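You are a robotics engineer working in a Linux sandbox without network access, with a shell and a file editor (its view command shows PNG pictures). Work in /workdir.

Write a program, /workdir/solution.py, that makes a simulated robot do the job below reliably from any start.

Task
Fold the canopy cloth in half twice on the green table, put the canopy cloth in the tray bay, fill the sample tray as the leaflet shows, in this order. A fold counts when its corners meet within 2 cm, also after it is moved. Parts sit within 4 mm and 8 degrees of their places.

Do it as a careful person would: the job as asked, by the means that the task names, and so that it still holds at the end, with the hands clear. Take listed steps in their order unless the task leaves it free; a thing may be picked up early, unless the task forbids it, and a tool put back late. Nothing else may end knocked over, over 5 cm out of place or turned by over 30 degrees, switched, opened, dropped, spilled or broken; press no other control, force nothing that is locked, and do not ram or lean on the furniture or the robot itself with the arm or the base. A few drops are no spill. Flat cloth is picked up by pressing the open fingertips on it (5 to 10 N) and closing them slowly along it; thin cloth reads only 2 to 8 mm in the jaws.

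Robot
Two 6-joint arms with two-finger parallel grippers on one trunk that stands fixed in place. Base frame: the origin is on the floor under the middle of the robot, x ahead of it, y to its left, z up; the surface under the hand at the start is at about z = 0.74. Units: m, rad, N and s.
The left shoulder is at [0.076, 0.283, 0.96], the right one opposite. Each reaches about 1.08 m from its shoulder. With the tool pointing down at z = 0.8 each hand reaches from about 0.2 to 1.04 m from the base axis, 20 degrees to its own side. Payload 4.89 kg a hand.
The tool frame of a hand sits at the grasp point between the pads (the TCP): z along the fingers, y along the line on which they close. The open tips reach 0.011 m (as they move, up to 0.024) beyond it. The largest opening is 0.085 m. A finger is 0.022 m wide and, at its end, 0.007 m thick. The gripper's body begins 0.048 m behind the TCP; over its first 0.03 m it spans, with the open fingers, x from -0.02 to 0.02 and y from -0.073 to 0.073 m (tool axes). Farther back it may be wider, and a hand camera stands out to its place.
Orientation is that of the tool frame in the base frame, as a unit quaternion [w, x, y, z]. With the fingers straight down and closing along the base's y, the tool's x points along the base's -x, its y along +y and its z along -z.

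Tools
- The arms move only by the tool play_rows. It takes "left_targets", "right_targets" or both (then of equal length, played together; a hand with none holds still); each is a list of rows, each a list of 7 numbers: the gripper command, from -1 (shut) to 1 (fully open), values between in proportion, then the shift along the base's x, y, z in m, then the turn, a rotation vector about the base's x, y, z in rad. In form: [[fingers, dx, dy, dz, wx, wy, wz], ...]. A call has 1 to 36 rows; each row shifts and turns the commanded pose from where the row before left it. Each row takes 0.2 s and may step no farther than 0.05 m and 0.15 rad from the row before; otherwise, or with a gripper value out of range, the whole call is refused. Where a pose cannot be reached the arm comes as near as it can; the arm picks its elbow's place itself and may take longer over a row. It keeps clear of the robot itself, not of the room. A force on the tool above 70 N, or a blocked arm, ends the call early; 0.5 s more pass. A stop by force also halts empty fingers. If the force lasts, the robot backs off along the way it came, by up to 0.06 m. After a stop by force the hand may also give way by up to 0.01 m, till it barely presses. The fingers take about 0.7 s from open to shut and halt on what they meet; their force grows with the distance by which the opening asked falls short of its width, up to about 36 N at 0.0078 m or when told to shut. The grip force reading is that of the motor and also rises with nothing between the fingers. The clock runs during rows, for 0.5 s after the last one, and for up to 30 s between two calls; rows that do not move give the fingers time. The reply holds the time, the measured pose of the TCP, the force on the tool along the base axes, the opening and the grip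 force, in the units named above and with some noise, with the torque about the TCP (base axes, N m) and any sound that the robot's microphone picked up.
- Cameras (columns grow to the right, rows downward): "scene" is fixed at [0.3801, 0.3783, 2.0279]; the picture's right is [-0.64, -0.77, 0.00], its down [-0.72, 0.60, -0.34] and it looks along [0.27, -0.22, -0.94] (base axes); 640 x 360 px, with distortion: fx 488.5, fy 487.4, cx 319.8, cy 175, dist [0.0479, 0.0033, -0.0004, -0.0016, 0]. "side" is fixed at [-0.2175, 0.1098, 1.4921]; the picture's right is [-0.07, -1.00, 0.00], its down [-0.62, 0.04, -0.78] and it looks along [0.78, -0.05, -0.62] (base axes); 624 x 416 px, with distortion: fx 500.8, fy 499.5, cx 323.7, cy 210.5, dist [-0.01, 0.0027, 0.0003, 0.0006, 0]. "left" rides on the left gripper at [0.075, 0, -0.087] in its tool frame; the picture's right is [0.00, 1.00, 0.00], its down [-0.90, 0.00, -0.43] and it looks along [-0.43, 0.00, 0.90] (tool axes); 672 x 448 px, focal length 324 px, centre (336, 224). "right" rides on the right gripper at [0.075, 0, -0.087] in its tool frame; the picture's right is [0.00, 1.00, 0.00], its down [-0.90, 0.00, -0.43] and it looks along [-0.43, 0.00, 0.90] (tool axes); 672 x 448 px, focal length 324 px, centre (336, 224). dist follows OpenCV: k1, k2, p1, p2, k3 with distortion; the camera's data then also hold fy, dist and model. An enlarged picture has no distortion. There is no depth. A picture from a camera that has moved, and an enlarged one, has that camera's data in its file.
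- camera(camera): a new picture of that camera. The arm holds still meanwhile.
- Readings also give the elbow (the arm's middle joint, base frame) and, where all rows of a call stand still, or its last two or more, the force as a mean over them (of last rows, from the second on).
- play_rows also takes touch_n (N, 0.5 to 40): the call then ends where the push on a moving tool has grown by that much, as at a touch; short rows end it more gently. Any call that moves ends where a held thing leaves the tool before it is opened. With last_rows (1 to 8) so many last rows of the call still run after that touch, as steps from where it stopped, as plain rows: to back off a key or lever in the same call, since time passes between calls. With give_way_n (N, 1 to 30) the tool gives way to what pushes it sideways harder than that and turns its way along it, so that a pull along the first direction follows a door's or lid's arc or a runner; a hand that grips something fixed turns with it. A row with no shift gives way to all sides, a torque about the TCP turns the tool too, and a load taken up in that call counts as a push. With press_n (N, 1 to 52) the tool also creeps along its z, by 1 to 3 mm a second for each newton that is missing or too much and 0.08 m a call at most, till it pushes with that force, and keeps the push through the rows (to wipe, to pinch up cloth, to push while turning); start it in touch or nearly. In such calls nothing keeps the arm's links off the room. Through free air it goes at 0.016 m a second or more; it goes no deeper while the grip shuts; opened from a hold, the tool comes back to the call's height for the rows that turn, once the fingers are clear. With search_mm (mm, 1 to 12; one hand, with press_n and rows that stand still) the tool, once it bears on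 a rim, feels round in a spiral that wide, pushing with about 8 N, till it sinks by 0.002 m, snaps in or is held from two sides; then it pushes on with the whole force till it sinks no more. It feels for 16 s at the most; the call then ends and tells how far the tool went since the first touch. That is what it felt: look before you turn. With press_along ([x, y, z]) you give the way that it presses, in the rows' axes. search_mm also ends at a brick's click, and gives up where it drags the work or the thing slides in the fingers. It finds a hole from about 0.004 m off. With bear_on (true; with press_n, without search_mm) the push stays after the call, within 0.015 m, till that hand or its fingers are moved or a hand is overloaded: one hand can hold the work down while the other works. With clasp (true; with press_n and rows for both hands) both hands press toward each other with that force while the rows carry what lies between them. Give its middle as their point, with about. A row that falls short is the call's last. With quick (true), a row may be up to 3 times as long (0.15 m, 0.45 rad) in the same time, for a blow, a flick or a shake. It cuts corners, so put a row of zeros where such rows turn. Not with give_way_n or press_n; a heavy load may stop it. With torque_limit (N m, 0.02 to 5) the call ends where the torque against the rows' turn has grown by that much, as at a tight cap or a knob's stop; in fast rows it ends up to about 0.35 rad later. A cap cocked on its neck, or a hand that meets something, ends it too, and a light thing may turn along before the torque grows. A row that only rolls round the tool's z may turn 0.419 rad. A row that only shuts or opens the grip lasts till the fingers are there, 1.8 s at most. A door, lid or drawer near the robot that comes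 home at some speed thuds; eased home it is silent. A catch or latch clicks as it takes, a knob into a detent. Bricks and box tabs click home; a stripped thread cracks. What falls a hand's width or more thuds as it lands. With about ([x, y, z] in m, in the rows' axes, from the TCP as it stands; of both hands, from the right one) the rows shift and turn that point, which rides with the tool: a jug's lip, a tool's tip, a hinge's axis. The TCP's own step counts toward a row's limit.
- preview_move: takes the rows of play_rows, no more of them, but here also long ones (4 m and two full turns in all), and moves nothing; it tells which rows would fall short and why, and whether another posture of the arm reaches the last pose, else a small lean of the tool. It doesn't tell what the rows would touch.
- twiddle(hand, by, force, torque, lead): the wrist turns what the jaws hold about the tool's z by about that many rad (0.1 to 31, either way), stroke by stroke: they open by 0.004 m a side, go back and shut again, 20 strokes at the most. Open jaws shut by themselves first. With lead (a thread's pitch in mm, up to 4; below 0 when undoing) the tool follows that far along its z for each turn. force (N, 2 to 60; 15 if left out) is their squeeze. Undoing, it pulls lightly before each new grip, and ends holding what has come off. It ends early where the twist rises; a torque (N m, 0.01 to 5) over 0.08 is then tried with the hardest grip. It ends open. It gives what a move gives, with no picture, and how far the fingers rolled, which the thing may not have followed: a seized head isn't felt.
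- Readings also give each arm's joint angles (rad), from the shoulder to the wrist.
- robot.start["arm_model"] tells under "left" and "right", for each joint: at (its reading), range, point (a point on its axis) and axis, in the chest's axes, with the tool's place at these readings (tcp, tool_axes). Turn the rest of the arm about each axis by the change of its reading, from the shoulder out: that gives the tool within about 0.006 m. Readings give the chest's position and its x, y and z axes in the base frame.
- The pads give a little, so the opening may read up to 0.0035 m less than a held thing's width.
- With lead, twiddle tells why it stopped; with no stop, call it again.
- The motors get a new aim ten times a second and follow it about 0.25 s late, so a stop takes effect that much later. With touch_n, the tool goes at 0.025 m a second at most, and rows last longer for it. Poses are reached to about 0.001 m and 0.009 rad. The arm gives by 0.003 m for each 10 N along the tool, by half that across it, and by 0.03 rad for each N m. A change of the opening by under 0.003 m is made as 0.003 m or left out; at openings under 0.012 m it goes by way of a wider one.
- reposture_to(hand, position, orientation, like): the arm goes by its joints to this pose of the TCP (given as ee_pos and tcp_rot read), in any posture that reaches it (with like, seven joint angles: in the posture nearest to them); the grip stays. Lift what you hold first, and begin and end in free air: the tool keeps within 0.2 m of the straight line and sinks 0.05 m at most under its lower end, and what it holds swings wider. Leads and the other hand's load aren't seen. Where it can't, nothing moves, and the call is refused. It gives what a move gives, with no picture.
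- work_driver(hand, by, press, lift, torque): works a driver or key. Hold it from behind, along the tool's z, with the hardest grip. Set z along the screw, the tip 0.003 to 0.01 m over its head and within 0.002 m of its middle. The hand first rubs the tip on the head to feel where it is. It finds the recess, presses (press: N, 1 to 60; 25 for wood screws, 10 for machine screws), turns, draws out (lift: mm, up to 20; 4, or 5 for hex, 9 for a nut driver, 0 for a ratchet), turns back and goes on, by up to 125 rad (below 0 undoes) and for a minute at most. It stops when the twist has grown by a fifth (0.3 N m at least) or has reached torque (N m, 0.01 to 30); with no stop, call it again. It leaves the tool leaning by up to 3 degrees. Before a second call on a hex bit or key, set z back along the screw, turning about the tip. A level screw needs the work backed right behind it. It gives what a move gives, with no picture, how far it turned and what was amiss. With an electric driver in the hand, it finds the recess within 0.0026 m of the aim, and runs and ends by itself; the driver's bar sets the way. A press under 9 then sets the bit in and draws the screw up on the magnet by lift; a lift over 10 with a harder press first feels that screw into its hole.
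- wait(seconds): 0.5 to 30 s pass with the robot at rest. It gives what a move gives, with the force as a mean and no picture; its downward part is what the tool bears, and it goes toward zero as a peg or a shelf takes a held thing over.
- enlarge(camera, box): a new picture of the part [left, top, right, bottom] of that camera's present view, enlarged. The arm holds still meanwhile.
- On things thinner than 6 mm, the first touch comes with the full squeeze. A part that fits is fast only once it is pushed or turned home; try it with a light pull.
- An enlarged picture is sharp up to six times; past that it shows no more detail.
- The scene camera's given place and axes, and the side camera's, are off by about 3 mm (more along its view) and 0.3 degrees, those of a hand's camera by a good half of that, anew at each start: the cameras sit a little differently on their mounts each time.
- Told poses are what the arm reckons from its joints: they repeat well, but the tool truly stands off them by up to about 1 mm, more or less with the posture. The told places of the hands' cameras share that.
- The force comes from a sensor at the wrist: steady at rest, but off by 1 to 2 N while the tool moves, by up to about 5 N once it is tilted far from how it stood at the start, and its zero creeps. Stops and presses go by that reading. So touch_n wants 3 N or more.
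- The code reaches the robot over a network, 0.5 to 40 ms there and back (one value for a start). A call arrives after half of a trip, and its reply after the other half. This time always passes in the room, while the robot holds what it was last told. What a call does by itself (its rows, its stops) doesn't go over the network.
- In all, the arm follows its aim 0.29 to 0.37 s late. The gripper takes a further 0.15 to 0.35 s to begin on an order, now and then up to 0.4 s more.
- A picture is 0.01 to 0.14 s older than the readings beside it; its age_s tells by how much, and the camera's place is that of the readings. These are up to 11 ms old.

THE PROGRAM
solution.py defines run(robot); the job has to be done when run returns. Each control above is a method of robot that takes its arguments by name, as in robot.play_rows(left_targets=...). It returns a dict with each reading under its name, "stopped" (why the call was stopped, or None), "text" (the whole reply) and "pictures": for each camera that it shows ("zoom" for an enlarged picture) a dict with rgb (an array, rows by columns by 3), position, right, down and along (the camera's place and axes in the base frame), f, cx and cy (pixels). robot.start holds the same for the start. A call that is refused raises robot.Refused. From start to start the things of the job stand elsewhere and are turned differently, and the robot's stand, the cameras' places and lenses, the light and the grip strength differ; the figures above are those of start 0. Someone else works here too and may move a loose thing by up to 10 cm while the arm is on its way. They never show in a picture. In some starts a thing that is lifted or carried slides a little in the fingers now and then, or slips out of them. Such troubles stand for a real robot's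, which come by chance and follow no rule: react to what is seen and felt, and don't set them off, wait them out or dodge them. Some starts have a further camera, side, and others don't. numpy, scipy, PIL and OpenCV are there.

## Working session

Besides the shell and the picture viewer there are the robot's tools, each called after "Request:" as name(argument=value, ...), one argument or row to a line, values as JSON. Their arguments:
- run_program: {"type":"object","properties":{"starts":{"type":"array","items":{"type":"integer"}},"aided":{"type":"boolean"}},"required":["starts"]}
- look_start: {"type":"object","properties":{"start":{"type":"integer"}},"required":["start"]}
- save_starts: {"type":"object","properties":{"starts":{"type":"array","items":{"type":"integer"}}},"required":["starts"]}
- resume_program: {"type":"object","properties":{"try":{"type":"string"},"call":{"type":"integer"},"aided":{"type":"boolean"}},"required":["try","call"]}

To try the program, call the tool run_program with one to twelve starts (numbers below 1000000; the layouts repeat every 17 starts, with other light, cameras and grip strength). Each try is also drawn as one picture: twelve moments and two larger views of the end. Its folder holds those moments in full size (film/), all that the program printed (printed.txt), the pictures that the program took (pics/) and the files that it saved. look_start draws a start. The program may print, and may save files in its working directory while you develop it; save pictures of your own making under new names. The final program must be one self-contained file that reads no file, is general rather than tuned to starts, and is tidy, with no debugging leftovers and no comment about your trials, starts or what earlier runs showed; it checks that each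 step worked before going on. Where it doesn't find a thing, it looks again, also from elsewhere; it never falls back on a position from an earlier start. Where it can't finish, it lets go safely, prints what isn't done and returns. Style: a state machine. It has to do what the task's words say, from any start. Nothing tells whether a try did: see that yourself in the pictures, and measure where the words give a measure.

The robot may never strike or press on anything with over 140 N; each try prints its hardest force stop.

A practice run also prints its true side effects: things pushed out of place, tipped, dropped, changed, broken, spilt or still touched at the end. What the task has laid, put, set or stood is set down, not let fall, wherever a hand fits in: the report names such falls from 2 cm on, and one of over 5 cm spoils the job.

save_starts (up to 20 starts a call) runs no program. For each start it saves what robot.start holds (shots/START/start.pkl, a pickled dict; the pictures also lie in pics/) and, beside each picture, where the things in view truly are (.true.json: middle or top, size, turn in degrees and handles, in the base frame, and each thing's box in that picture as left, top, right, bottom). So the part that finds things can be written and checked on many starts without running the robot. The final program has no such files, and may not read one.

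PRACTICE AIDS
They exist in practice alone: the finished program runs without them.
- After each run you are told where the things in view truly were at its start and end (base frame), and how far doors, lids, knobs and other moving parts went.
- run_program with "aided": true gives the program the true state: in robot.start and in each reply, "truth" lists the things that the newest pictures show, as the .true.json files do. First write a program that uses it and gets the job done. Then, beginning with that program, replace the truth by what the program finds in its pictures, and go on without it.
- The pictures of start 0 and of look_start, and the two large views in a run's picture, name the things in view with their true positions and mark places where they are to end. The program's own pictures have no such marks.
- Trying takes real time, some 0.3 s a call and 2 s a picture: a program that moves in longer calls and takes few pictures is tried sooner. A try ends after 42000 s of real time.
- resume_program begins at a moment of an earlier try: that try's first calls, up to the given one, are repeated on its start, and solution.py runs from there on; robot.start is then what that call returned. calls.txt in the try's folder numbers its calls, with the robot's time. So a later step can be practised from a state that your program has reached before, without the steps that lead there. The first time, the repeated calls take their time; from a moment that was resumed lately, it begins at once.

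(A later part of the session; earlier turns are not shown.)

```bash
cd /workdir; sed -n 380,730p src/d_cloth.py
```

```text
        outline, edge = sheet.outline[::5] - sheet.middle, self.right_edge()

        def excess(turn):
            return turned(outline, turn)[:, 0].max() - turned(b.xy - sheet.middle, turn)[0]

        square = -heading(b.xy - a.xy)
        turn = min(square - np.radians([0, 15, 30]), key=lambda t: excess(t) + 0.03 * abs(t - square))
        ends = turned([a.xy - sheet.middle, b.xy - sheet.middle], turn)
        goal = np.array([edge - min(max(excess(turn) - 0.02, 0), 0.02) - ends[1, 0],
                         min(self.FAR_EDGE - ends[:, 1].max(), -0.1)])
        track = []
        for share in np.linspace(0, 1, 9)[1:]:
            xy = sheet.middle + min(2 * share, 1) * (goal - sheet.middle)
            if share < 1:
                xy -= np.maximum(xy + turned(outline, share * turn).max(0) - [edge + 0.02, 0.07], 0)
            track.append((xy, share * (turn + np.clip(0.3 * turn, -0.4, 0.4) * sheet.area / SIDE ** 2)))
        if not self.slide("left", sheet, 0.075, track):
            return False
        self.slid, self.slides = (sheet, turn), self.slides + 1
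        return True

    def _paths(self, grips, span, way):
        """The poses of the hands, span apart, along a way of (y from where they lay the cloth, z)."""
        rig = self.rig
        spots = {hand: self._lay_spot(hand, grip.lay_yaw) for hand, grip in grips.items()}
        if len(grips) > 1:
            spots["left"][0] = spots["right"][0] - span
        paths = {}
        for hand, grip in grips.items():
            end = self.level(hand, spots[hand] + [0.0, way[-1][0]], grip.lay_yaw, shift=-grip.steady * 0.056)
            leans = [end.lean if end and z < 0.038 else (0.0, 0.0) for _, z in way]
            paths[hand] = [rig.tipped(hand, at(spots[hand] + [0.0, y], z), grip.lay_yaw, lean) or rig.pose(hand)
                           for (y, z), lean in zip(way, leans)]
        return paths

    def _carry(self, grips, span, way, **options):
        """Takes the hands along such a way; gives those that still hold the cloth."""
        self.rig.insist(self._paths(grips, span, way), **options)
        return self.holding(grips)

    def _take(self, grips, tips):
        """Lifts the cloth by these tips, draws it taut and lays it out behind them."""
        rig = self.rig
        values = {hand: min(self._worth(tip), 1.0) for hand, tip in tips.items()}
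        self.approach(grips)
        if not self.pinch(grips):
            self.misses = (self.misses + 1) % 3
            self.taken = self.taken if self.misses else [tip.xy for tip in tips.values()]
            return np.mean([tip.xy for tip in tips.values()], 0) - [0.0, 0.08]
        span = self._slack_span({hand: rig.pose(hand) for hand in grips})
        self.rise(grips, 0.14)
        both = len(self._carry(grips, span, self.LIFT)) > 1
        if both:
            rig.go("left", *[self._paths(grips, wide, self.LIFT)["left"][-1] for wide in np.linspace(span, 0.38, 5)[1:]], touch_n=4)
            span = rig.tip("right")[0] - rig.tip("left")[0] - 0.003
        short = both * float(np.interp(span, [0.26, 0.32], [0.0, 0.06]))
        by_edge = both and min(values.values()) > 0.5 and span < 0.275
        if by_edge:
            way = [(-0.34, 0.31), (-0.335, 0.13), (-0.28, 0.06), (-0.15, 0.04)]
        else:
            way = [(-0.26, 0.29 - short), (-0.21, 0.22 - short), (-0.06 - short, 0.06)]
        held = self._carry(grips, span, way + [(0.008 - short, 0.036), (-short, 0.018)], speed=0.14)
        spots = {hand: rig.tip(hand)[:2] + [0.03 * OUTWARD[hand], 0.02] for hand in held}
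        self.unpinch(held, stroke=by_edge)
        self.leave(grips)
        self.slides, self.misses, self.laid = 0, 0, bool(held)
        self.known = [(xy, 0.9 * values[hand]) for hand, xy in spots.items()]
        self.taken = list(spots.values()) or [tip.xy for tip in tips.values()]
        return np.array([self.right_edge() - 0.15, -0.16])

    def fetch(self, sheet):
        """Takes the cloth by its middle from wherever it lies and lays it on the free table; gives that place."""
        rig, x = self.rig, self.right_edge() - 0.11
        spot = sheet.grid.place(np.unravel_index(sheet.depth.argmax(), sheet.depth.shape)[::-1])
        for hand in HANDS:
            poses = [rig.tipped(hand, p, rig.bearing(hand, p), opening=PINCH, most=0.6)
                     for p in (at(spot, -0.004), np.array([x, -0.22, 0.3]), np.array([x, -0.2, 0.17]), np.array([x, -0.08, 0.03]))]
            if all(poses) and rig.room(hand, poses[0].moved(0.03 * UP), PINCH) > 0.002:
                rig.make_way(hand, self.hover(hand, poses[0], 0.2), PINCH)
                rig.go(hand, poses[0].moved(0.07 * UP))
                rig.go(hand, poses[0], touch_n=4)
                grips = {hand: Pinch(poses[0])}
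                self.work_jaws(grips, PINCH, 0.0, 8)
                self.rise(grips, 0.3)
                rig.insist({hand: poses[1:]}, speed=0.14)
                self.unpinch(self.holding(grips))
                self.leave(grips)
                self.forget()
                return np.array([x, -0.15])
        return None


class Folder(ClothHands):
    """Folds the cloth in half by lifting it at its middle line with both hands and laying it down on one side."""

    YAWS = {"left": 0.0, "right": np.pi}
    # Ways of (y, z, lean). Laid from over the table's front, the corners that tend to curl up end inside the packet.
    HALVING = [(-0.4, 0.15, -0.2), (-0.395, 0.11, -0.2), (-0.34, 0.095, -0.4), (-0.295, 0.08, -0.55), (-0.25, 0.048, -0.7),
               (-0.205, 0.008, -0.8), (-0.17, 0.04, -0.8)]
    TURNING = [(-0.02, 0.192, 0.2), (-0.03, 0.175, 0.2), (-0.13, 0.15, 0.4), (-0.18, 0.118, 0.55), (-0.225, 0.064, 0.7),
               (-0.27, 0.01, 0.8), (-0.305, 0.05, 0.8)]

    def grips(self, sheet, share=0.5):
        """Pinches just inside the left and right edges, at this share of the way from the near edge, or None."""
        a, b, c, d = sheet.corners()
        spots = {"left": a + share * (d - a), "right": b + share * (c - b)}
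        line, grips = spots["right"] - spots["left"], {}
        for hand, xy in spots.items():
            # A leaning fingertip bears on its outer edge only, so it goes farther in.
            for inset in (0.016, 0.025):
                pose = self.level(hand, xy - inset * OUTWARD[hand] * unit(line), heading(line) + self.YAWS[hand])
                if pose is None or abs(heading(line)) > 0.4:
                    return None
                if not pose.lean.any():
                    break
            grips[hand] = Pinch(pose)
        return grips

    def in_place(self, sheet):
        """Whether the flat cloth lies within reach, clear of the tray and of the table's front."""
        clear = self.tray.block().beside(sheet.outline).min() > 0.015 and sheet.outline[:, 1].min() > FRONT + 0.012
        return clear and abs(sheet.slant()) < 0.25 and bool(self.grips(sheet))

    def centre(self, sheet):
        goal = np.array([self.right_edge() - 0.005 - SIDE / 2, -0.165])
        return self.slide("left", sheet, 0.075, [(goal + sheet.middle - sheet.corners().mean(0), -sheet.slant())])

    def gather(self, grips):
        """Both hands raise one ridge; they stop pressing before they shut on it, so that no more is drawn in."""
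        rig = self.rig
        self.work_jaws(grips, PINCH, 0.013, 7.5)
        steps = ((0.003, 0.013), (0.0, 0.013), (0.0, 0.0065), (0.0, 0.0))
        rig.jaws.update({hand: 0.0 for hand in grips})
        rig.play({hand: [rig.row(hand, lift * UP, jaws=opening) for lift, opening in steps] for hand in grips})

    def fold(self, sheet, share=0.5):
        """Turns the far half under the near one, or a larger share of the near part under the rest.

        False if the cloth was not lifted.
        """
        rig, grips = self.rig, self.grips(sheet, share)
        if not grips:
            return False
        spots = {hand: grip.spot() for hand, grip in grips.items()}
        right = self.right_edge() - sheet.grid.read(sheet.depth, [spots["right"]])[0]
        xs = {"left": right - norm(spots["right"] - spots["left"]) + 0.003, "right": right}
        paths = {hand: self._lay_poses(hand, x, self.HALVING if share == 0.5 else self.TURNING) for hand, x in xs.items()}
        if not all(paths.values()):
            return False
        self.approach(grips)
        for hand, grip in grips.items():
            view = rig.view(hand)
            if not sheet.unmoved(view):
                return False
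            if share == 0.5:
                grip.pose = self._centred(grip, sheet, view)
        if not self.pinch(grips):
            return False
        rig.move({hand: [self.hover(hand, rig.pose(hand), share * SIDE + 0.015), path[0]] for hand, path in paths.items()}, speed=0.12)
        rig.move({hand: path[1:-1] for hand, path in paths.items()}, speed=0.09)
        rig.set_jaws({hand: 0.025 for hand in grips})
        rig.insist({hand: [path[-1], self.hover(hand, path[-1], 0.1)] for hand, path in paths.items()}, speed=0.12)
        return True

    def _lay_poses(self, hand, x, way):
        """The hand's poses on that way, tipping the ridge over as far as reach and room allow, or None."""
        rig, yaw = self.rig, self.YAWS[hand]
        for most in np.arange(0.8, 0.05, -0.05):
            poses = [rig.tipped(hand, [x, y, z], yaw, (0.0, np.clip(lean, -most, most)), most=0.8) for y, z, lean in way]
            if all(pose and rig.room(hand, pose, 0.025) > 0.002 for pose in poses):
                return poses
        return None

    def _centred(self, grip, sheet, view):
        """The pose shifted along its jaws onto the cloth's middle line, which runs just beside a stripe."""
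        pose, spot = grip.pose, grip.spot()
        way = left_of(toward(pose.yaw))
        beside = np.sign(sheet.stripe_offset(sheet.corners().mean(0), way, 0.05)) * np.ptp(STRIPE_INSETS) / 2
        shift = Sheet(view, spot, 0.1, self.tray).stripe_offset(spot + beside * way, way)
        return pose.moved(at(np.clip(shift, -0.01, 0.01) * way, 0))


class Scooper(ClothHands):
    """Takes all layers of the folded cloth by an end that stands out over the table's front."""

    OVERHANG = 0.022
    GAP = 0.003
    TO_CORNER = 0.02
    FLAT = 1.3
    YAW = np.pi
    # The turned end comes down steeply, so that its free corners don't droop, and from their side, so that they trail.
    LANDING = [(0.086, 0.109, 0.2, 0.008), (0.053, 0.087, 0.2, 0.012), (0.031, 0.055, 0.25, 0.015),
               (0.0155, 0.028, 0.35, 0.011), (0.007, 0.015, 0.6, 0.004), (0.003, 0.011, 0.9, 0.0)]

    def __init__(self, rig, tray):
        super().__init__(rig, tray)
        self.x, self.front, self.depth = 0.0, FRONT, SIDE

    def choose_place(self, x, depth):
        """Measures the table's front at x, where folded cloth of this depth is to stand out over it."""
        rig = self.rig
        for aside in (0.0, -0.15, 0.15):
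            rig.make_way("left", rig.facing("left", [x + aside, -0.255, 0.0], 0.35, np.pi / 2), JAW_MAX)
            front = front_edge(rig.view("left"), x)
            if front:
                break
        self.x, self.front, self.depth = x, front or FRONT, depth

    def goal(self):
        return np.array([self.x, self.front - self.OVERHANG + self.depth / 2])

    def overhang(self, sheet):
        return self.depth - (sheet.corners()[2:, 1].mean() - self.front)

    def in_place(self, sheet):
        aside = sheet.corners()[:, 0].mean() - self.x
        return abs(self.overhang(sheet) - self.OVERHANG + 0.003) < 0.009 and abs(aside) < 0.025 and abs(sheet.slant()) < 0.06

    def swing(self, sheet, turn):
        """Slides the folded cloth to where it has room, turns it there till it is square to the table, and on to its place."""
        corners, goal = sheet.corners(), self.goal()
        middle = corners.mean(0)
        if not turn and sheet.outline[:, 1].min() < self.front:
            middle = corners[2:].mean(0) - self.depth / 2 * left_of(toward(sheet.slant()))
        turn -= sheet.slant()
        reach = np.linalg.norm(corners - sheet.middle, axis=1).max()
        pivot = np.array([min(goal[0], self.right_edge() + 0.02 - reach), max(goal[1], FRONT + reach)])
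        track = [(pivot, share * turn) for share in np.linspace(0, 1, 5)] if abs(turn) > 0.4 else []
        return self.slide("left", sheet, 0.075, track + [(goal + turned(sheet.middle - middle, turn), turn)])

    @staticmethod
    def _resting(tip, yaw, lean, opening):
        """The pose with the jaws one over the other and the lower fingertip at tip."""
        pose = Pose(tip, yaw, lean)
        lower = pose.axes[:, 1] * -np.sign(pose.axes[2, 1])
        return pose.moved(-finger_length(opening) * pose.axes[:, 2] - opening / 2 * lower)

    def _work_upper_jaw(self, hand, tip, yaw, lean, openings):
        """Takes the jaws through these openings while the lower fingertip stays at tip."""
        rig = self.rig
        steps = [rig.pose(hand).p] + [self._resting(tip, yaw, lean, opening).p for opening in openings]
        rig.jaws[hand] = openings[-1]
        rig.play({hand: [rig.row(hand, b - a, jaws=opening) for a, b, opening in zip(steps, steps[1:], openings)]
                  + [rig.row(hand)] * 2})

    def _scoop(self, hand, x, sheet):
        """Sweeps the drooping layers up with the lower finger and shuts the jaws; False if they hold nothing."""
        rig, y = self.rig, self.front - self.GAP
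        way = [(0.06, 0.1, 0.8), (0.065, 0.0, 1.15), (0.04, -0.04, self.FLAT), (0.0, -0.04, self.FLAT),
               (0.0, -0.022, self.FLAT), (0.007, -0.003, self.FLAT), (0.0, -0.003, self.FLAT)]
        poses = [self._resting([x, y - back, z], self.YAW, (0.0, lean), JAW_MAX) for back, z, lean in way]
        rig.make_way(hand, poses[0], JAW_MAX)
        if not sheet.unmoved(rig.view(hand), self.front + 0.02):
            return False
        rig.go(hand, *poses[1:3])
        rig.go(hand, poses[3], speed=0.08)
        rig.go(hand, *poses[4:], speed=0.03)
        self._work_upper_jaw(hand, [x, y - 0.001, -0.001], self.YAW, (0.0, self.FLAT), np.linspace(JAW_MAX, 0.0, 9)[1:])
        if rig.width(hand) > 0.001:
            return True
        rig.set_jaws({hand: JAW_MAX})
        rig.go(hand, *poses[1::-1])
        return False

    def _carry(self, hand, poses, speed):
        """Takes the held cloth through these poses; False, with the hand drawn off, if it has lost the cloth."""
        self.rig.go(hand, *poses, speed=speed)
        if self.holds(hand):
            return True
        self.leave([hand])
        return False

    def _let_go(self, hand):
        """Opens the jaws a little and draws the lower finger out from under the cloth."""
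        rig = self.rig
        pose = rig.pose(hand)
        self._work_upper_jaw(hand, rig.tip(hand), pose.yaw, pose.lean, [0.008, 0.016])
        out = rig.pose(hand).moved(at(-0.03 * unit(pose.lean), 0.0))
        rig.insist({hand: [self.hover(hand, out, height) for height in (0.022, 0.1)]}, speed=0.1)

    def fold_place(self):
        """The x at which the left hand reaches farthest over the table's front."""
        root = self.rig.frame.from_base(self.rig.arms["left"].root)
        return float(np.clip(root[0] + 0.255, -0.2, self.right_edge() - 0.075))

    def fold(self, sheet):
        """Turns the strip's near half over onto its far half; False if it was not lifted."""
        rig, hand, corners = self.rig, "left", sheet.corners()
        x, held = corners[:2, 0].mean() + 0.003, self.overhang(sheet) - self.GAP
        if not self._scoop(hand, x, sheet):
            return False
        to_corner, radius = corners[1, 0] - x + 0.001, self.depth / 2 - held
        end = Frame([corners[2, 0], self.front + 0.008 + self.depth / 2, 0.0], 0.0)

        def over(back, z, lean, aside=0.0):
            tip = end.to_base([aside - to_corner, -back, z])
            return self._resting(tip, self.YAW + end.yaw, turned([0.0, lean], end.yaw), 0.0)

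        def arc(degrees, slack):
            angle = np.radians(degrees)
            back, z = (radius - slack) * toward(angle) + [self.depth / 2, 0.0]
            return over(back, z, np.clip(np.pi / 2 - angle - 0.3 * (degrees < 60), -most, 0.85))

        most = next((lean for lean in np.arange(0.9, 0.3, -0.05) if rig.reaches(hand, over(held, 0.011, -lean - 0.04))), 0.3)
        if self._carry(hand, [arc(14, 0.0)], 0.08) and self._carry(hand, [arc(k, 0.004) for k in (25, 45, 70, 90)], 0.1):
            end = strip_end(rig.view(hand), end)
            landing = [over(held + back, z, -min(lean, most), aside) for back, z, lean, aside in self.LANDING]
            if self._carry(hand, landing[:3], 0.08) and self._carry(hand, landing[3:], 0.05):
                self._let_go(hand)
        return True

    def bend_down(self, sheet):
        """Bends the packet's free corners down over the table's front, which takes an upward curl out of them."""
        rig, opening, lean = self.rig, 0.022, 0.5
        for x in sheet.corners()[0, 0] + np.array([0.045, 0.012]):
            pose = self._resting([x, self.front - 0.009, -0.0075], self.YAW, (0.0, lean), opening)
            rig.go("left", pose.moved([0.0, 0.016, 0.05]), pose.moved([0.0, 0.016, 0.028]), jaws=opening)
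            rig.go("left", *(pose.moved([0.0, y, z]) for y, z in ((0.003, 0.01), (0.0, 0.004), (0.0, -0.006))), touch_n=5)
            rig.go("left", pose.moved(0.05 * UP))

    def carrier(self):
        """The hand that reaches the bay with the least stretch."""
        return min(HANDS, key=lambda hand: self.rig.posture(hand, Pose(self.tray.place(BAY, 0.1), 0.0, (0.0, 0.5))).stretch)

    def _lay_poses(self, hand, x, near, length):
        """The way on which the hanging packet is laid with its held end at near, as flat as there is room for."""
        rig, turn = self.rig, self.tray.frame.yaw
        for last in np.arange(0.9, 0.45, -0.05):
            way = [(0.115, length + 0.07, 0.5), (0.11, length + 0.005, 0.5), (0.04, 0.055, (0.5 + last) / 2), (0.0, 0.018, last)]
            poses = [rig.tipped(hand, self.tray.place([x, near + y], z), self.YAW + turn, turned([0.0, lean], turn))
                     for y, z, lean in way]
            if all(poses) and min(rig.room(hand, pose, 0.018, ["tray"]) for pose in poses) > 0.008:
                return poses
        return None

    def stow(self, sheet):
        """Lays the packet in the bay; False if it was not lifted."""
        rig, hand = self.rig, self.carrier()
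        x, y = sheet.corners()[:, 0].mean() - self.TO_CORNER, self.front - self.GAP
        held = self.overhang(sheet) - self.GAP
        lift = [rig.tipped(hand, [x, y + on, z], self.YAW, (0.0, lean)) for on, z, lean in ((0.015, 0.05, 1.2), (0.08, 0.19, 0.5))]
        lay = self._lay_poses(hand, BAY[0] - self.TO_CORNER, BAY[1] - self.depth / 2 + held + 0.005, self.depth - held)
        if not lay or not all(lift) or not self._scoop(hand, x, sheet):
            return False
        if self._carry(hand, lift + lay[:1], 0.12) and self._carry(hand, lay[1:], 0.06):
            self._let_go(hand)
        return True
```

```bash
cd /workdir; cat src/g_job.py; cat src/dbg.py src/x_cloth.py build.sh
```

```text
# ---------------------------------------------------------------- the job

class Job:
    """The state machine: each state does one step, checks it and returns the next state."""

    OVERVIEW = (121, 0, 551, 287)

    def __init__(self, robot):
        self.rig = Rig(robot)
        self.tray = Tray()
        self.spreader = Spreader(self.rig, self.tray)
        self.smoother = Smoother(self.rig, self.tray)
        self.folder = Folder(self.rig, self.tray)
        self.scooper = Scooper(self.rig, self.tray)
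        self.filler = Filler(self.rig, self.tray)
        self.part = self.move = None
        self.sheet = self.at_edge = None
        self.turn = 0.0
        self.cloth_place = np.array([-0.06, -0.13])
        self.remedies = ((self.smoother.ease_out, 0.0065), (self.smoother.stretch_out, 0.0085),
                         (self.smoother.brush_out, 0.0095), (self.smoother.pat_out, 0.0065))
        self.due, self.treated = [], collections.Counter()
        self.tray_seen = True
        self.tries = collections.Counter()
        self.undone = []

    def run(self):
        state = self.find_work_place
        while state:
            state = state()

    def spent(self, step, most):
        """Counts a try at this step; True once there have been too many."""
        self.tries[step] += 1
        return self.tries[step] > most

    def give_up(self, reason):
        self.undone.append(reason)
        return self.finish

    # -- the work place

    def find_work_place(self):
        rig = self.rig
        views = [View(rig.robot.start["pictures"]["scene"], rig.frame)]
        frame = find_table(views)
        if frame is None:
            rig.move({hand: [rig.pose(hand).moved(0.15 * UP)] for hand in HANDS})
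            frame = find_table([rig.view(camera) for camera in rig.robot.start["pictures"]])
        if frame is None:
            self.undone.append("the green table was not found")
            return None
        rig.frame = frame
        rig.blocks["table"] = Block((0, 0), TABLE, 0.0)
        rig.blocks["parts"] = Block((0.475, 0.0), (0.26, 0.66), 0.08)
        rig.move({hand: [rig.pose(hand).moved(max(0.32 - rig.pose(hand).p[2], 0) * UP)] for hand in HANDS})
        return self.find_tray

    def find_tray(self):
        rig = self.rig
        for target in ((0.1, -0.08), (0.25, -0.12), (-0.1, -0.1)):
            rig.make_way("left", rig.facing("left", at(target, 0), 0.62, np.pi / 2), JAW_MAX)
            error = table_error(rig.view("left"))
            if error:
                rig.frame = Frame(rig.frame.to_base(error.origin), rig.frame.yaw + error.yaw)
            view = rig.view("left")
            leaflet = Leaflet.search(view)
            if leaflet and self.tray.search(view):
                rig.blocks["leaflet"] = leaflet
                return self.calibrate
        return self.give_up("the sample tray and its leaflet were not found")

    def calibrate(self):
        """Finds how each hand's camera sits on its mount, from pictures of the sockets from several sides."""
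        rig = self.rig
        for hand in HANDS:
            target, views = self.tray.place([0.0, -0.085], PLATE), []
            for turn, distance in ((-1.2, 0.42), (-1.2, 0.24), (0.0, 0.24), (1.2, 0.24)):
                rig.make_way(hand, rig.facing(hand, target, distance, rig.bearing(hand, target) + turn), JAW_MAX)
                views.append(rig.view(hand))
            rig.mounts[hand] = self.tray.calibrate(views)
        rig.blocks["tray"] = self.tray.block()
        return self.inspect_flat

    def see_tray(self, hand):
        """Brings the tray's place up to date, from farther off if need be; False if it is not found."""
        rig = self.rig
        for distance in (0.35, 0.6):
            rig.make_way(hand, rig.facing(hand, self.tray.place([0.0, -0.06]), distance), JAW_MAX)
            view = rig.view(hand)
            if self.tray.follow(view, (0.008, 0.004, 0.002)) or self.tray.search(view):
                rig.blocks["tray"] = self.tray.block()
                return True
        return False

    # -- the cloth

    def see_cloth(self, distance=0.6, hand="left"):
        """Looks at the cloth from over it, from elsewhere if need be; False if it is not found."""
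        rig = self.rig
        places = [self.cloth_place, (-0.05, -0.15), (0.2, -0.1), (-0.3, -0.1)]
        for _ in range(6):
            if not places:
                break
            place = places.pop(0)
            rig.make_way(hand, rig.facing(hand, at(place, 0), distance, np.pi / 2), JAW_MAX)
            self.sheet = Sheet(rig.view(hand, self.OVERVIEW), place, 0.28, self.tray)
            if self.sheet.found:
                self.cloth_place = self.sheet.middle
                if self.sheet.whole or norm(self.sheet.middle - place) < 0.01 and distance >= 0.6:
                    return True
                places.insert(0, self.sheet.middle)
            distance = 0.6
        return self.sheet.found

    def inspect_flat(self):
        if not self.see_cloth():
            return self.give_up("the cloth was not found")
        sheet = self.sheet
        if not sheet.open or self.spreader.slid:
            return self.spread
        flaws = sheet.flaws()
        if flaws.max() > 0.04 and not self.spreader.stalled:
            return self.spread
        if not self.folder.in_place(sheet):
            return self.centre
        self.due = [(step, k) for step, (_, least) in enumerate(self.remedies)
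                    for k, flaw in enumerate(flaws) if step >= self.treated[k] and flaw > least]
        if self.due:
            return self.smooth
        if flaws.max() > 0.0095 + 0.001 * self.tries["turn over"]:
            return self.turn_over
        if not sheet.measures(SIDE, SIDE, 0.02):
            return self.spread
        return self.square_up if abs(sheet.skew()) > 0.005 and self.treated["pulls"] < 3 else self.fold_once

    def spread(self):
        place = None if self.spent("spread", 45) else self.spreader.advance(self.sheet)
        if place is None:
            return self.give_up("the cloth could not be spread out")
        self.treated.clear()
        self.cloth_place = place
        return self.inspect_flat

    def centre(self):
        self.treated["slides"] += 1
        if self.treated["slides"] > 5 or not self.folder.centre(self.sheet):
            return self.spread
        self.cloth_place = self.rig.tip("left")[:2]
        return self.inspect_flat

    def smooth(self):
        step, corner = self.due[0]
        self.remedies[step][0](self.sheet, corner)
        self.treated[corner] = step + 1
        return self.inspect_flat

    def square_up(self):
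        self.smoother.square_up(self.sheet)
        self.treated["pulls"] += 1
        return self.inspect_flat

    def turn_over(self):
        """Brings what is tucked under to the top: the longer part is folded under, and its corners are spread next."""
        if self.spent("turn over", 8):
            return self.give_up("the cloth could not be laid flat")
        if not self.folder.fold(self.sheet, 0.64) or not self.see_cloth():
            return self.inspect_flat
        self.spreader.unfold(self.sheet)
        return self.spread

    def fold_once(self):
        if self.spent("fold", 8):
            return self.give_up("the cloth could not be folded")
        self.treated.clear()
        if not self.folder.fold(self.sheet):
            return self.inspect_flat
        self.spreader.forget()
        self.cloth_place = np.array([self.folder.right_edge() - 0.14, -0.26])
        return self.inspect_strip

    def inspect_strip(self):
        if not self.see_cloth(0.45) or not self.sheet.measures(SIDE, SIDE / 2, 0.018):
            return self.inspect_flat
        self.scooper.choose_place(self.scooper.fold_place(), self.sheet.sides()[[0, 2]].mean())
        self.turn, self.at_edge = np.pi / 2, self.fold_again
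        return self.bring_to_edge

    def bring_to_edge(self):
        if self.spent("edge", 16) or not self.scooper.swing(self.sheet, self.turn):
            return self.give_up("the cloth could not be brought to the table's edge")
        self.cloth_place = self.scooper.goal()
        return self.inspect_edge

    def inspect_edge(self):
        if not self.see_cloth(0.2 + 1.07 * self.scooper.depth):
            return self.inspect_flat
        if norm(self.sheet.middle - self.scooper.goal()) < 0.04:
            self.turn = 0.0
        return self.at_edge if self.scooper.in_place(self.sheet) else self.bring_to_edge

    def fold_again(self):
        if self.spent("fold", 8):
            return self.give_up("the cloth could not be folded a second time")
        if not self.scooper.fold(self.sheet):
            return self.inspect_edge
        self.cloth_place = np.array([self.scooper.x, -0.26])
        return self.inspect_packet

    def inspect_packet(self):
        if not self.see_cloth(0.35):
            return self.inspect_flat
        if self.sheet.measures(SIDE / 2, SIDE, 0.025):
            return self.inspect_edge
        if not self.sheet.measures(SIDE / 2, SIDE / 2, 0.03):
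            return self.inspect_flat
        self.scooper.choose_place(0.0, self.sheet.sides()[[1, 3]].mean())
        self.turn, self.at_edge = np.pi, self.bend_corners
        return self.bring_to_edge

    def bend_corners(self):
        self.scooper.bend_down(self.sheet)
        self.at_edge = self.stow
        return self.inspect_edge

    def stow(self):
        if self.spent("stow", 4):
            return self.give_up("the cloth could not be put in the bay")
        if not self.see_tray(self.scooper.carrier()):
            return self.give_up("the sample tray was not found again")
        if not self.scooper.stow(self.sheet):
            return self.inspect_edge
        self.cloth_place = self.tray.place(BAY)[:2]
        return self.inspect_bay

    def inspect_bay(self):
        if not self.see_cloth(0.35, self.scooper.carrier()) or not inside(self.tray.frame.from_base(at(self.sheet.middle, 0)), BAY_SIZE, BAY):
            return self.inspect_flat
        self.smoother.pat_packet(self.scooper.carrier(), self.sheet)
        self.see_cloth(0.35, self.scooper.carrier())
        return self.survey

    # -- the parts

    def survey(self):
        """Finds the loose parts; after the first time it looks over the tray and the rest of the table too."""
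        rig, filler, again = self.rig, self.filler, self.spent("survey", 1)
        rig.make_way("right", rig.pose("right"))
        views = filler.survey([(0.45, 0.14), (0.45, -0.08), (0.45, -0.29)])
        if again:
            views += filler.survey([(0.2, -0.25), (0.2, -0.05), (-0.03, -0.17)])
            any(filler.see_tray(view, afresh=True) for view in views[3:])
        find_parts(filler.parts, views, self.tray, [rig.blocks["leaflet"]])
        filler.note_places()
        return self.next_part

    def next_part(self):
        part = self.part = next((part for part in self.filler.parts if not part.seated), None)
        if part is None:
            return self.finish
        if self.spent(part.name, 10):
            return self.give_up(f"the {part.name} and the parts after it are not in the tray")
        if part.foot is None:
            return self.survey
        return self.examine_part if part.doubtful else self.sight_part

    def lose_track(self):
        self.part.doubtful = True
        return self.survey

    def sight_part(self):
        filler, part = self.filler, self.part
        self.move = filler.planner.move(part)
        for _ in range(2):
            seen_from = self.move
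            if seen_from is None or not filler.sight(part, seen_from.start):
                return self.lose_track
            if filler.crowded(part) and not self.spent(f"crowded {part.name}", 1):
                return self.survey
            self.move = filler.planner.move(part)
            if self.move and abs(wrap(self.move.start.yaw - seen_from.start.yaw)) < 0.3:
                break
        return self.pick_part

    def examine_part(self):
        filler, part, spot = self.filler, self.part, self.part.middle()
        if not filler.examine(part):
            part.not_at.append(spot)
            return self.lose_track
        part.doubtful = False
        if filler.is_home(part):
            return self.count_part
        self.move = filler.planner.move(part)
        return self.pick_part

    def pick_part(self):
        if self.move is None:
            return self.lose_track
        if self.filler.pick(self.part, self.move.start):
            return self.carry_part
        return self.release_part

    def carry_part(self):
        if self.filler.carry(self.part, self.move):
            return self.seat_part if self.move.seats else self.set_part_down
        if self.filler.holds(self.move.end) and not self.spent(f"stopped {self.part.name}", 2):
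            return self.carry_part
        return self.release_part

    def release_part(self):
        self.filler.release(self.move.start)
        return self.lose_track

    def set_part_down(self):
        self.part.doubtful = not self.part.upright()
        self.filler.lower(self.move)
        self.filler.let_go(self.move.end)
        self.part.take_pose(self.move.goal)
        return self.next_part if self.tray_seen else self.survey

    def seat_part(self):
        filler, part, move, before = self.filler, self.part, self.move, self.tray.frame
        part.foot = move.goal.foot + self.rig.pose("right").p - move.end.on(move.goal).p
        self.tray_seen = filler.see_tray(self.rig.view("right")) or self.spent(f"tray for {part.name}", 1)
        end = move.end._replace(yaw=move.end.yaw + wrap(self.tray.frame.yaw - before.yaw))
        self.move = move._replace(end=end, goal=filler.planner.home(part))
        if self.tray_seen and filler.insert(self.move):
            filler.let_go(end)
            return self.check_seat
        aside = filler.holds(end) and filler.planner.aside(part, self.move)
        self.move = aside or self.move
        return self.carry_part if aside else self.release_part

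    def check_seat(self):
        filler, part = self.filler, self.part
        part.take_pose(self.move.goal)
        shown = filler.sight(part, self.move.end)
        filler.see_tray(filler.wide)
        if shown and filler.is_home(part):
            return self.count_part
        part.doubtful = True
        return self.next_part

    def count_part(self):
        self.part.seated = True
        self.tray.open.discard(self.part.socket)
        self.filler.note_places()
        return self.next_part

    def finish(self):
        rig = self.rig
        rig.move({hand: [rig.rest(hand)] for hand in HANDS})
        for reason in self.undone:
            print("Not done:", reason)


def run(robot):
    Job(robot).run()

import pickle, os, traceback
np.set_printoptions(precision=3, suppress=True, linewidth=200)
def start_no():
    try: return int(os.getcwd().split('start')[-1].split('_')[0].split('/')[0])
    except ValueError: return 0
PlainRig = Rig
class Rig(PlainRig):
    def __init__(s, robot):
        PlainRig.__init__(s, robot); s.T = {}; s.n = 0; s.log = []; s.notes = open('notes.txt', 'w')
        for t in robot.start.get('truth') or []: s.T[t['name']] = t
        for h in HANDS: s.jaws[h] = s.width(h)
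    def note(s, *a):
        print(s.n, round(s.last['time']), *a, file=s.notes, flush=True)
    def view(s, camera, box=None):
        v = PlainRig.view(s, camera, box)
        d = dict(v.__dict__); d['rgb'] = cv2.imencode('.png', v.rgb)[1]; d['free'] = cv2.imencode('.png', v.free)[1]
        T = {k: {a: (s.frame.from_base(b) if a in ('centre', 'top', 'own_corners') else b) for a, b in t.items()} for k, t in s.T.items()}
        pickle.dump((d, T, s.frame.yaw, {h: (s.pose(h).p, s.pose(h).yaw, s.pose(h).lean, s.width(h)) for h in HANDS}), open('view_%03d_%s.pkl' % (s.n, camera), 'wb'))
        return v
    def call(s, c, **k):
        r = PlainRig.call(s, c, **k); s.n += 1
        for t in r.get('truth') or []: s.T[t['name']] = t
        if c == 'play_rows':
            s.note(' '.join('%s %s F%s w%.1f' % (h[0], (s.tip(h) * 1000).round(), s.force(h).round(), s.width(h) * 1000) for h in HANDS if h + '_targets' in k), [x for x in k if 'targets' not in x])
            for l in r['text'].split('\n'):
                if not l.startswith(('time', 'left_', 'right_', 'chest', 'left joints', 'right joints')) and 'as much as was asked' not in l: s.note('  !', l[:200])
        return r
    def corners(s):
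        return s.frame.from_base(s.T['canopy cloth']['own_corners']) if 'canopy cloth' in s.T else None
    def cloth(s):
        if 'canopy cloth' not in s.T: return ''
        c = s.T['canopy cloth']; C = s.corners(); D = np.sort(np.linalg.norm(C[:, None] - C, axis=-1)[np.triu_indices(4, 1)])
        return '%s top%d pairs%s' % ((C * 1000).round().astype(int).tolist(), (c['top_z'] - .74) * 1000, (D[[0, 1, 5]] * 1000).round().astype(int).tolist())
    def snap(s, sh, tag):
        s.note('SNAP', tag, s.cloth(), *(('area%.2f' % (sh.area / SIDE ** 2), 'sides', (sh.sides() * 1000).round(), 'flaws', (sh.flaws() * 1000).round() if sh.area > .84 * SIDE ** 2 else '') if sh.found else ()))
        pickle.dump((sh.__dict__ | {'grid': sh.grid.__dict__, 'stripes': sh.stripes.astype(np.float16), 'depth': None}, s.corners()), open('snap_%03d_%s.pkl' % (s.n, tag), 'wb'))
PlainFolder = Folder
class Folder(PlainFolder):
    def _centred(s, grip, sheet, view):
        pose = grip.pose; q = PlainFolder._centred(s, grip, sheet, view); s.rig.note('CENTRE', ((q.p - pose.p) * 1000).round(1), 'lean', q.lean, s.rig.cloth()); return q
    def pinch(s, grips, **k):
        ok = PlainFolder.pinch(s, grips, **k)
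        for h in grips: s.rig.view(h)
        s.rig.note('PINCHED', s.rig.cloth()); return ok
    def _lay_poses(s, hand, x, scale):
        r = PlainFolder._lay_poses(s, hand, x, scale); s.rig.note('LAY', hand, r and [p.lean for p in r[3:]]); return r
class Smoother(Smoother):
    def _sweep(s, xy, way, first, last, lean, force):
        s.rig.note('SWEEP', 'brush' if lean else 'stretch', first); super()._sweep(xy, way, first, last, lean, force)
PlainScooper = Scooper
class Scooper(PlainScooper):
    def spied(s, method, *a):
        rig = s.rig; play = rig.play; rig.note('FRONT', s.front, s.depth, s.overhang(a[0]), a[0].slant())
        def spy(rows, **k):
            ok = play(rows, **k); h = list(rows)[0]
            if rig.jaws[h] < 0.03 and len(rows) == 1: rig.view(h); rig.note('   ', rig.cloth())
            return ok
        rig.play = spy
        try: return method(s, *a)
        finally: del rig.play
    def stow(s, *a): return s.spied(PlainScooper.stow, *a)
    def fold(s, *a): return s.spied(PlainScooper.fold, *a)
PlainFiller = Filler
import time
class Planner(Planner):
    def move(s, part):
        t = time.process_time(); m = super().move(part)
        s.rig.note('PLAN', part.name, '%.1fs' % (time.process_time() - t), *((np.array(m.start), np.array(m.end[:2]), 'seat' if m.seats else m.goal.foot, 'tilt%d' % np.degrees(m.goal.tilt())) if m else ('NONE',))); return m
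    def way(s, part, move):
        t = time.process_time(); w = super().way(part, move)
        s.rig.note('WAY', '%.1fs' % (time.process_time() - t), len(w), (np.array([p.p for p in w[::max(1, len(w) // 7)]]) * 1000).round().astype(int).tolist()); return w
class Filler(PlainFiller):
    def truth(s, part):
        t = s.rig.T.get(part.name.replace(' ', ' sample '))
        return (s.rig.frame.from_base(t['centre']), np.radians(t['yaw']) - s.rig.frame.yaw, t['tilt']) if t else (np.zeros(3), 0, 0)
    def err(s, part):
        c, yaw, tilt = s.truth(part)
        if part.foot is None: return 'none'
        return '%s%s%s' % (((part.placed([0, 0, part.kind.height / 2]) - c) * 1000).round(1), '' if part.turn is None else ' turn%d' % np.degrees(wrap(part.turn - yaw, part.kind.period)), ' tilt%d/%d' % (np.degrees(part.tilt()), tilt) if tilt or part.tilt() else '')
    def note_places(s):
        c = s.rig.blocks.get('cloth'); PlainFiller.note_places(s)
        if c: s.rig.blocks['cloth'] = c
    def sight(s, part, grip):
        ok = PlainFiller.sight(s, part, grip); s.rig.note('SIGHT', part.name, ok, '%.2f' % s.score, s.err(part), (part.foot * 1000).round()); return ok
    def examine(s, part):
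        ok = PlainFiller.examine(s, part); s.rig.note('EXAMINE', part.name, ok, '%.2f' % s.score, s.err(part), (part.foot * 1000).round(), part.axes[:, 2]); return ok
    def pick(s, part, grip):
        ok = PlainFiller.pick(s, part, grip); s.rig.note('PICK', part.name, ok, 'w%.1f' % (s.rig.width('right') * 1000)); return ok
    def see_tray(s, *a, **k):
        ok = PlainFiller.see_tray(s, *a, **k); t = s.rig.T.get('sample tray', {'centre': np.zeros(3)})
        s.rig.note('TRAY', ok, (s.tray.frame.origin * 1000).round(1), round(np.degrees(s.tray.frame.yaw), 2), 'true', (s.rig.frame.from_base(t['centre']) * 1000).round(1)); return ok
    def insert(s, move):
        part = [p for p in s.parts if p.name == move.goal.name][0]
        s.rig.note('HELD', part.name, s.err(part))
        ok = PlainFiller.insert(s, move); s.rig.note('INSERT', part.name, ok, ((s.rig.pose('right').p - move.end.on(move.goal).p) * 1000).round(1)); return ok
plain_end = strip_end
def strip_end(view, frame):
    f = plain_end(view, frame); print('END', ((f.origin - frame.origin) * 1000).round(), (f.origin * 1000).round(), round(f.yaw, 2), file=open('end.txt', 'a')); return f
def run_no():
    try: return int(os.getcwd().split('/')[-1][:3])
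    except ValueError: return 0
def resumed(robot):
    J = DJob(robot); rig = J.rig
    rig.call('camera', camera='scene'); t = rig.T['green table']; yaw = np.radians(t['yaw'])
    rig.frame = Frame(t['top'], wrap(yaw + np.pi * (np.array(t['top'][:2]) @ left_of(toward(yaw)) < 0)))
    J.tray.frame = Frame([0.225, -0.118, 0], 0)
    rig.blocks.update({'table': Block((0, 0), TABLE, 0.0), 'parts': Block((0.475, 0.0), (0.26, 0.66), 0.08), 'tray': J.tray.block()})
    t = rig.T.get('leaflet'); rig.blocks['leaflet'] = Leaflet(Frame(at(rig.frame.from_base(t['centre']) - [0, 0.0965, 0], 0), np.radians(t['yaw']) - rig.frame.yaw)) if t else Leaflet(Frame([0.12, 0.095, 0], 0))
    if rig.corners() is None: rig.view('left')
    J.cloth_place = rig.corners().mean(0)[:2]
    return J
LIMIT = 800
class DJob(Job):
    def see_cloth(s, *a):
        ok = Job.see_cloth(s, *a); s.rig.snap(s.sheet, s.before + '-' + s.now)
        if ok: s.hist.append('%.2f' % (s.sheet.area / SIDE ** 2) + ('/' + ','.join('%d' % round(f * 1000) for f in s.sheet.flaws()) if s.sheet.area > .84 * SIDE ** 2 else ''))
        if s.now not in ('inspect_flat',) and s.rig.cloth(): s.hist.append(s.rig.cloth().split('pairs')[1].replace(' ', ''))
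        return ok
    def run(s, state=None, stop=()):
        state = state or s.find_work_place; s.hist = []; s.now = ''
        try:
            while state and state.__name__ not in stop:
                s.before, s.now = s.now, state.__name__; s.rig.note('STATE', s.now, s.rig.mounts if s.before == 'calibrate' else '')
                if s.now not in ('inspect_flat', 'inspect_strip', 'inspect_edge', 'inspect_packet', 'inspect_bay', 'find_work_place', 'find_tray', 'calibrate', 'spread'): s.hist.append({'bring_to_edge': 'e ', 'smooth': s.due and 'erbo'[s.due[0][0]] + str(s.due[0][1]), 'centre': 'c ', 'square_up': 'SQ%d' % (s.sheet.skew() * 1000 if s.now == 'square_up' else 0), 'turn_over': 'FLIP', 'sight_part': '.', 'pick_part': 'p', 'seat_part': 'S', 'set_part_down': 'A', 'next_part': '', 'carry_part': '', 'check_seat': '', 'count_part': '|', 'examine_part': 'E', 'release_part': '!', 'lose_track': '?'}.get(s.now, ' ' + s.now + ' '))
                state = state()
                if state in (s.spread, s.turn_over) and s.rig.last['time'] > LIMIT: s.hist.append('TIMEOUT'); break
                if s.now == 'survey': s.rig.note('SURVEY', *[p.name + ' ' + s.filler.err(p) + ';' for p in s.filler.parts if not p.seated])
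                if s.now == 'spread': s.hist.append('s' if s.spreader.slid else 'P%d' % len(s.spreader.known) if s.spreader.laid else 'miss')
        except Exception: print(traceback.format_exc()[-900:])
        print(' '.join(''.join(h if len(h) < 2 and h != 's' else ' ' + h + ' ' for h in s.hist).split()))
def run(robot):
    DJob(robot).run()
def run(robot):
    DJob(robot).run(stop=("survey",))
#!/bin/bash
# build.sh a b c -> solution.py ; stdin appended if "-" is given
cd /workdir/src; cat "$@" > /workdir/solution.py; python3 -m py_compile /workdir/solution.py
```

```bash
cd /workdir; cat src/c_sheet.py
```

```text
# ---------------------------------------------------------------- seeing the cloth

SIDE = 0.28
STRIPE_INSETS = (0.022, 0.033)
STRIPE_WIDTH = 0.012
STRIPE_PITCH = 0.056


def strip_end(view, frame):
    """The frame moved onto the far right corner of the cloth, if the picture shows that near it."""
    edges = Edges.joined([Edges.line((0.0, -0.07), (0.0, -0.01), 0.003, 20), Edges.line((-0.01, 0.0), (-0.12, 0.0), 0.003, 30)])
    found, count = align(frame, view, [(edges, 1 - greenness(view.rgb), 0.3)], (0.025, 0.008), 0.003)
    return found if count >= 32 else frame


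class Tip:
    """A point of the cloth's outline, its two edges, and how like one of its own corners it looks."""

    def __init__(self, xy, edges, likeness):
        self.xy, self.edges, self.likeness = xy, edges, likeness
        self.inward = unit(edges[0] + edges[1])
        self.angle = float(np.arccos(np.clip(edges[0] @ edges[1], -1, 1)))


class Sheet:
    """The cloth as one picture shows it, mapped onto the table."""

    def __init__(self, view, centre, reach, tray, height=0.003):
        self.grid = Grid(np.asarray(centre[:2]) - reach, np.asarray(centre[:2]) + reach, 0.001)
        points = self.grid.points(height)
        self.rgb = view.sample(points)
        self.seen = ndimage.binary_erosion(view.shows(points)) & inside(points, TABLE + [0.0, 0.2])
        self.on_green = (points[..., 1] > FRONT + 0.003) & (tray.block().beside(points) > 0.008)
        red, green, blue = log_colours(self.rgb, 1.0).transpose(2, 0, 1)
        self.stripes = green - blue + 1.5 * (green - red)
        self.mask = self._cut_out(blue - green, blue - red)
        self.area = self.mask.sum() * self.grid.step ** 2
        self.found, self.open = self.area > 0.006, self.area > 0.84 * SIDE ** 2
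        if self.found:
            rows, columns = np.nonzero(self.mask)
            self.middle = self.grid.place([columns.mean(), rows.mean()])
            self.whole = not (ndimage.binary_dilation(self.mask, iterations=3) & ~self.seen).any()
            self.outline = self._trace()
            self.depth = cv2.distanceTransform(self.mask.astype(np.uint8), cv2.DIST_L2, 5) * self.grid.step

    def _cut_out(self, blueness, depth):
        if not self.seen.any():
            return self.seen
        table = self.seen & (blueness < np.percentile(blueness[self.seen], 10) + 0.08)
        blueness, depth = blueness - np.median(blueness[table]), depth - np.median(depth[table])
        sure = self.seen & (blueness > 0.55) & (depth > 0.5)
        likely = (sure | self.seen & self.on_green & (blueness > 0.4) & (depth > 0.22)).astype(np.uint8)
        labels, count = ndimage.label(cv2.morphologyEx(likely, cv2.MORPH_OPEN, np.ones((3, 3), np.uint8)))
        votes = np.bincount(labels[sure], minlength=count + 1)
        votes[0] = 0
        if votes.max() < 200:
            return np.zeros_like(sure)
        return ndimage.binary_fill_holes(labels == votes.argmax())

    def _trace(self):
        """The outline, counter-clockwise, a point to each millimetre."""
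        contours, _ = cv2.findContours(self.mask.astype(np.uint8), cv2.RETR_EXTERNAL, cv2.CHAIN_APPROX_NONE)
        line = max(contours, key=len)
        line = line[::1 if cv2.contourArea(line, oriented=True) > 0 else -1, 0].astype(float)
        line = ndimage.gaussian_filter1d(line, 1.0, axis=0, mode="wrap")
        along = np.concatenate([[0], np.cumsum(np.linalg.norm(np.diff(line, axis=0), axis=1))])
        marks = np.arange(0, along[-1], 1.0)
        return self.grid.place(np.stack([np.interp(marks, along, line[:, k]) for k in (0, 1)], -1))

    def covers(self, xy):
        return self.grid.read(self.mask.astype(np.float32), xy)

    def unmoved(self, view, nearest=FRONT):
        """Whether another picture shows hardly any of the table just within the outline, beyond that y."""
        inward = (np.roll(self.outline, -5, 0) - np.roll(self.outline, 5, 0)) @ [[0, 100], [-100, 0]]
        within = np.column_stack([self.outline + 0.01 * inward, np.full(len(inward), 0.004)])[None]
        seen = view.shows(within) & (self.outline[:, 1] > nearest)
        return (seen & (view.sample(within, greenness(view.rgb)) > 0.6)).sum() <= 0.12 * seen.sum()

    def corners(self):
        """Where four straight lines along its sides meet, counter-clockwise from the near left."""
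        box = cv2.boxPoints(cv2.minAreaRect(self.outline.astype(np.float32))).astype(float)
        box = np.array(sorted(box, key=lambda corner: heading(corner - box.mean(0))))
        for _ in range(2):
            lines = []
            for a, b in zip(box, np.roll(box, -1, 0)):
                along, off = turned(self.outline - a, -heading(b - a)).T
                near = (np.abs(along / norm(b - a) - 0.5) < 0.42) & (off < 0.045)
                if near.sum() < 20:
                    return box
                lines.append(cv2.fitLine(self.outline[near].astype(np.float32), cv2.DIST_L1, 0, 1e-4, 1e-3).ravel())
            normals = np.array([left_of(line[:2]) for line in lines])
            offsets = np.array([normal @ line[2:] for normal, line in zip(normals, lines)])
            box = np.array([np.linalg.lstsq(normals[[k - 1, k]], offsets[[k - 1, k]], rcond=None)[0] for k in range(4)])
        return box

    def sides(self):
        """The lengths of its near, right, far and left sides."""
        corners = self.corners()
        return np.linalg.norm(np.roll(corners, -1, 0) - corners, axis=1)

    def slant(self):
        """How far its sides are turned from those of the table."""
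        a, b, c, d = self.corners()
        return heading(b + c - a - d + left_of(a + b - c - d))

    def measures(self, width, depth, slack):
        """Whether it is a rectangle of about this size."""
        return np.abs(self.sides() - [width, depth, width, depth]).max() < slack and self.area > 0.85 * width * depth

    def _beyond_stripe(self, a, b):
        """How far each point of the outline lies beyond the last stripe along the side from a to b."""
        along, steps = unit(b - a), np.arange(-0.02, 0.11, 0.001)
        marks = np.arange(0.0, norm(b - a), 0.002)
        patch = a + marks[:, None, None] * along + steps[:, None] * left_of(along)
        stripes, within = self.grid.read(self.stripes, patch), self.grid.read(self.depth, patch) > 0.002
        ridges = (stripes[:, 11:-11] - np.maximum(stripes[:, 22:], stripes[:, :-22])) * (within[:, 22:] & within[:, :-22])
        waves = np.maximum(ridges, 0) ** 2 * np.interp(steps[11:-11], [0.04, 0.07], [1.0, 0.3])
        waves = ndimage.gaussian_filter1d(waves @ np.exp(2j * np.pi * (steps[11:-11] - 0.014) / STRIPE_PITCH), 4)
        turns = np.unwrap(np.angle(waves)) / (2 * np.pi)
        line = 0.014 + STRIPE_PITCH * (turns - np.round(np.median(turns)))
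        return np.interp((self.outline - a) @ along, marks, line) - (self.outline - a) @ left_of(along)

    def _shortfalls(self):
        """The ways from each point of the outline to where the stripes put the near, right, far and left edges."""
        corners = self.corners()
        ends = list(zip(corners, np.roll(corners, -1, 0)))
        beyond = [self._beyond_stripe(a, b) for a, b in ends]
        margins = [np.percentile(np.sort(out)[-250:], 75) for out in beyond]

        def doubt(k):
            """How unlikely it is that side k has the narrow margin and the opposite side the wide one."""
            missing = np.subtract(STRIPE_INSETS, [margins[k], margins[k - 2]])
            return np.sqrt(np.abs(missing) * np.where(missing < 0, 3, 1)).sum()

        return np.array([np.outer(np.maximum(STRIPE_INSETS[int(doubt(k) > doubt(k - 2))] - beyond[k], 0), left_of(unit(a - b)))
                         for k, (a, b) in enumerate(ends)])

    def lacks(self, k):
        """(point of the outline, way from it to the flat cloth's outline) at corner k, then along its two edges."""
        corners, ways = self.corners(), self._shortfalls()
        j = np.linalg.norm(ways[k] + ways[k - 1], axis=1).argmin()
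        found = [(self.outline[j], ways[k, j] + ways[k - 1, j])]
        for share, (side, end) in itertools.product((0.1, 0.21, 0.32, 0.43), ((k, k - 3), (k - 1, k - 1))):
            j = np.linalg.norm(self.outline - corners[k] - share * (corners[end] - corners[k]), axis=1).argmin()
            found.append((self.outline[j], ways[side, j]))
        return found

    def flaws(self):
        """How far each corner falls short of that of the cloth laid flat."""
        ways = self._shortfalls()
        return np.linalg.norm(ways + np.roll(ways, 1, 0), axis=-1).min(1)

    def skew(self):
        """By how much the diagonal from the near left corner is longer than the other."""
        a, b, c, d = (self.lacks(k)[0][0] for k in range(4))
        return norm(a - c) - norm(b - d)

    def stripe_offset(self, xy, way, band=0.01):
        """How far from xy, along way, the nearest stripe crosses."""
        steps = np.linspace(-STRIPE_PITCH, STRIPE_PITCH, 113)
        patch = xy + steps[:, None, None] * way + np.linspace(-band, band, 21)[None, :, None] * left_of(way)
        profile = self.grid.read(self.stripes, patch).mean(1) * np.hanning(len(steps))
        return float(np.angle(profile @ np.exp(2j * np.pi * steps / STRIPE_PITCH))) * STRIPE_PITCH / (2 * np.pi)

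    def carried_to(self, other, turn):
        """The map of places on this sheet to those on the other, which is it after a slide and about this turn."""
        rows, columns = np.nonzero(self.mask[::6, ::6])
        spots = self.grid.place(6 * np.column_stack([columns, rows])) - self.middle
        turn = max(turn + np.radians(np.arange(-45, 46, 5)),
                   key=lambda t: other.covers(other.middle + turned(spots, t)).mean() - 0.03 * abs(t - turn))
        return lambda xy: other.middle + turned(xy - self.middle, turn)

    def _angles(self, span):
        back, on = (np.roll(self.outline, k, 0) - self.outline for k in (span, -span))
        return np.arctan2(on[:, 0] * back[:, 1] - on[:, 1] * back[:, 0], (on * back).sum(1)) % (2 * np.pi)

    def tips(self):
        line = self.outline
        angle = np.minimum(self._angles(18), self._angles(45) + 0.1)
        sharpest = (angle == ndimage.minimum_filter1d(angle, 31, mode="wrap")) & (angle < 2.35)
        clear = ndimage.binary_erosion(self.seen, iterations=6).astype(np.float32)
        tips = []
        for k in np.nonzero(sharpest & (self.grid.read(clear, line) > 0.5))[0]:
            edges = [unit(line[(k + sense * 30) % len(line)] - line[(k + sense * 4) % len(line)]) for sense in (1, -1)]
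            xy = line[k] - 0.001 * unit(edges[0] + edges[1])
            tips.append(Tip(xy, edges, self._corner_likeness(xy, edges)))
        return tips

    def _corner_likeness(self, xy, edges):
        """At its own corners, the cloth's first stripes cross at set distances from both edges."""
        steps = np.arange(0.004, 0.047, 0.002)
        patch = xy + steps[:, None, None] * edges[0] + steps[None, :, None] * edges[1]
        inside = self.covers(patch) > 0.5
        if inside.mean() < 0.7:
            return 0.0
        seen = self.grid.read(self.stripes, patch)[inside]
        seen = unit(seen - seen.mean())
        insets = np.arange(0.014, 0.04, 0.0015)
        trust = np.exp(-0.5 * (np.abs(insets[:, None] + 0.001 - STRIPE_INSETS).min(1) / 0.007) ** 2)
        bands = np.clip((STRIPE_WIDTH / 2 - np.abs(steps - insets[:, None])) / 0.005 + 0.5, 0, 1)
        drawn = np.maximum(bands[:, None, :, None], bands[None, :, None, :])[:, :, inside]
        drawn = drawn - drawn.mean(-1, keepdims=True)
        match = drawn @ seen / (np.linalg.norm(drawn, axis=-1) + 1e-9)
        square = np.exp(-0.5 * (np.arcsin(np.clip(edges[0] @ edges[1], -1, 1)) / 0.45) ** 2)
        return float(max((match * trust * trust[:, None]).max(), 0) * square)
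```

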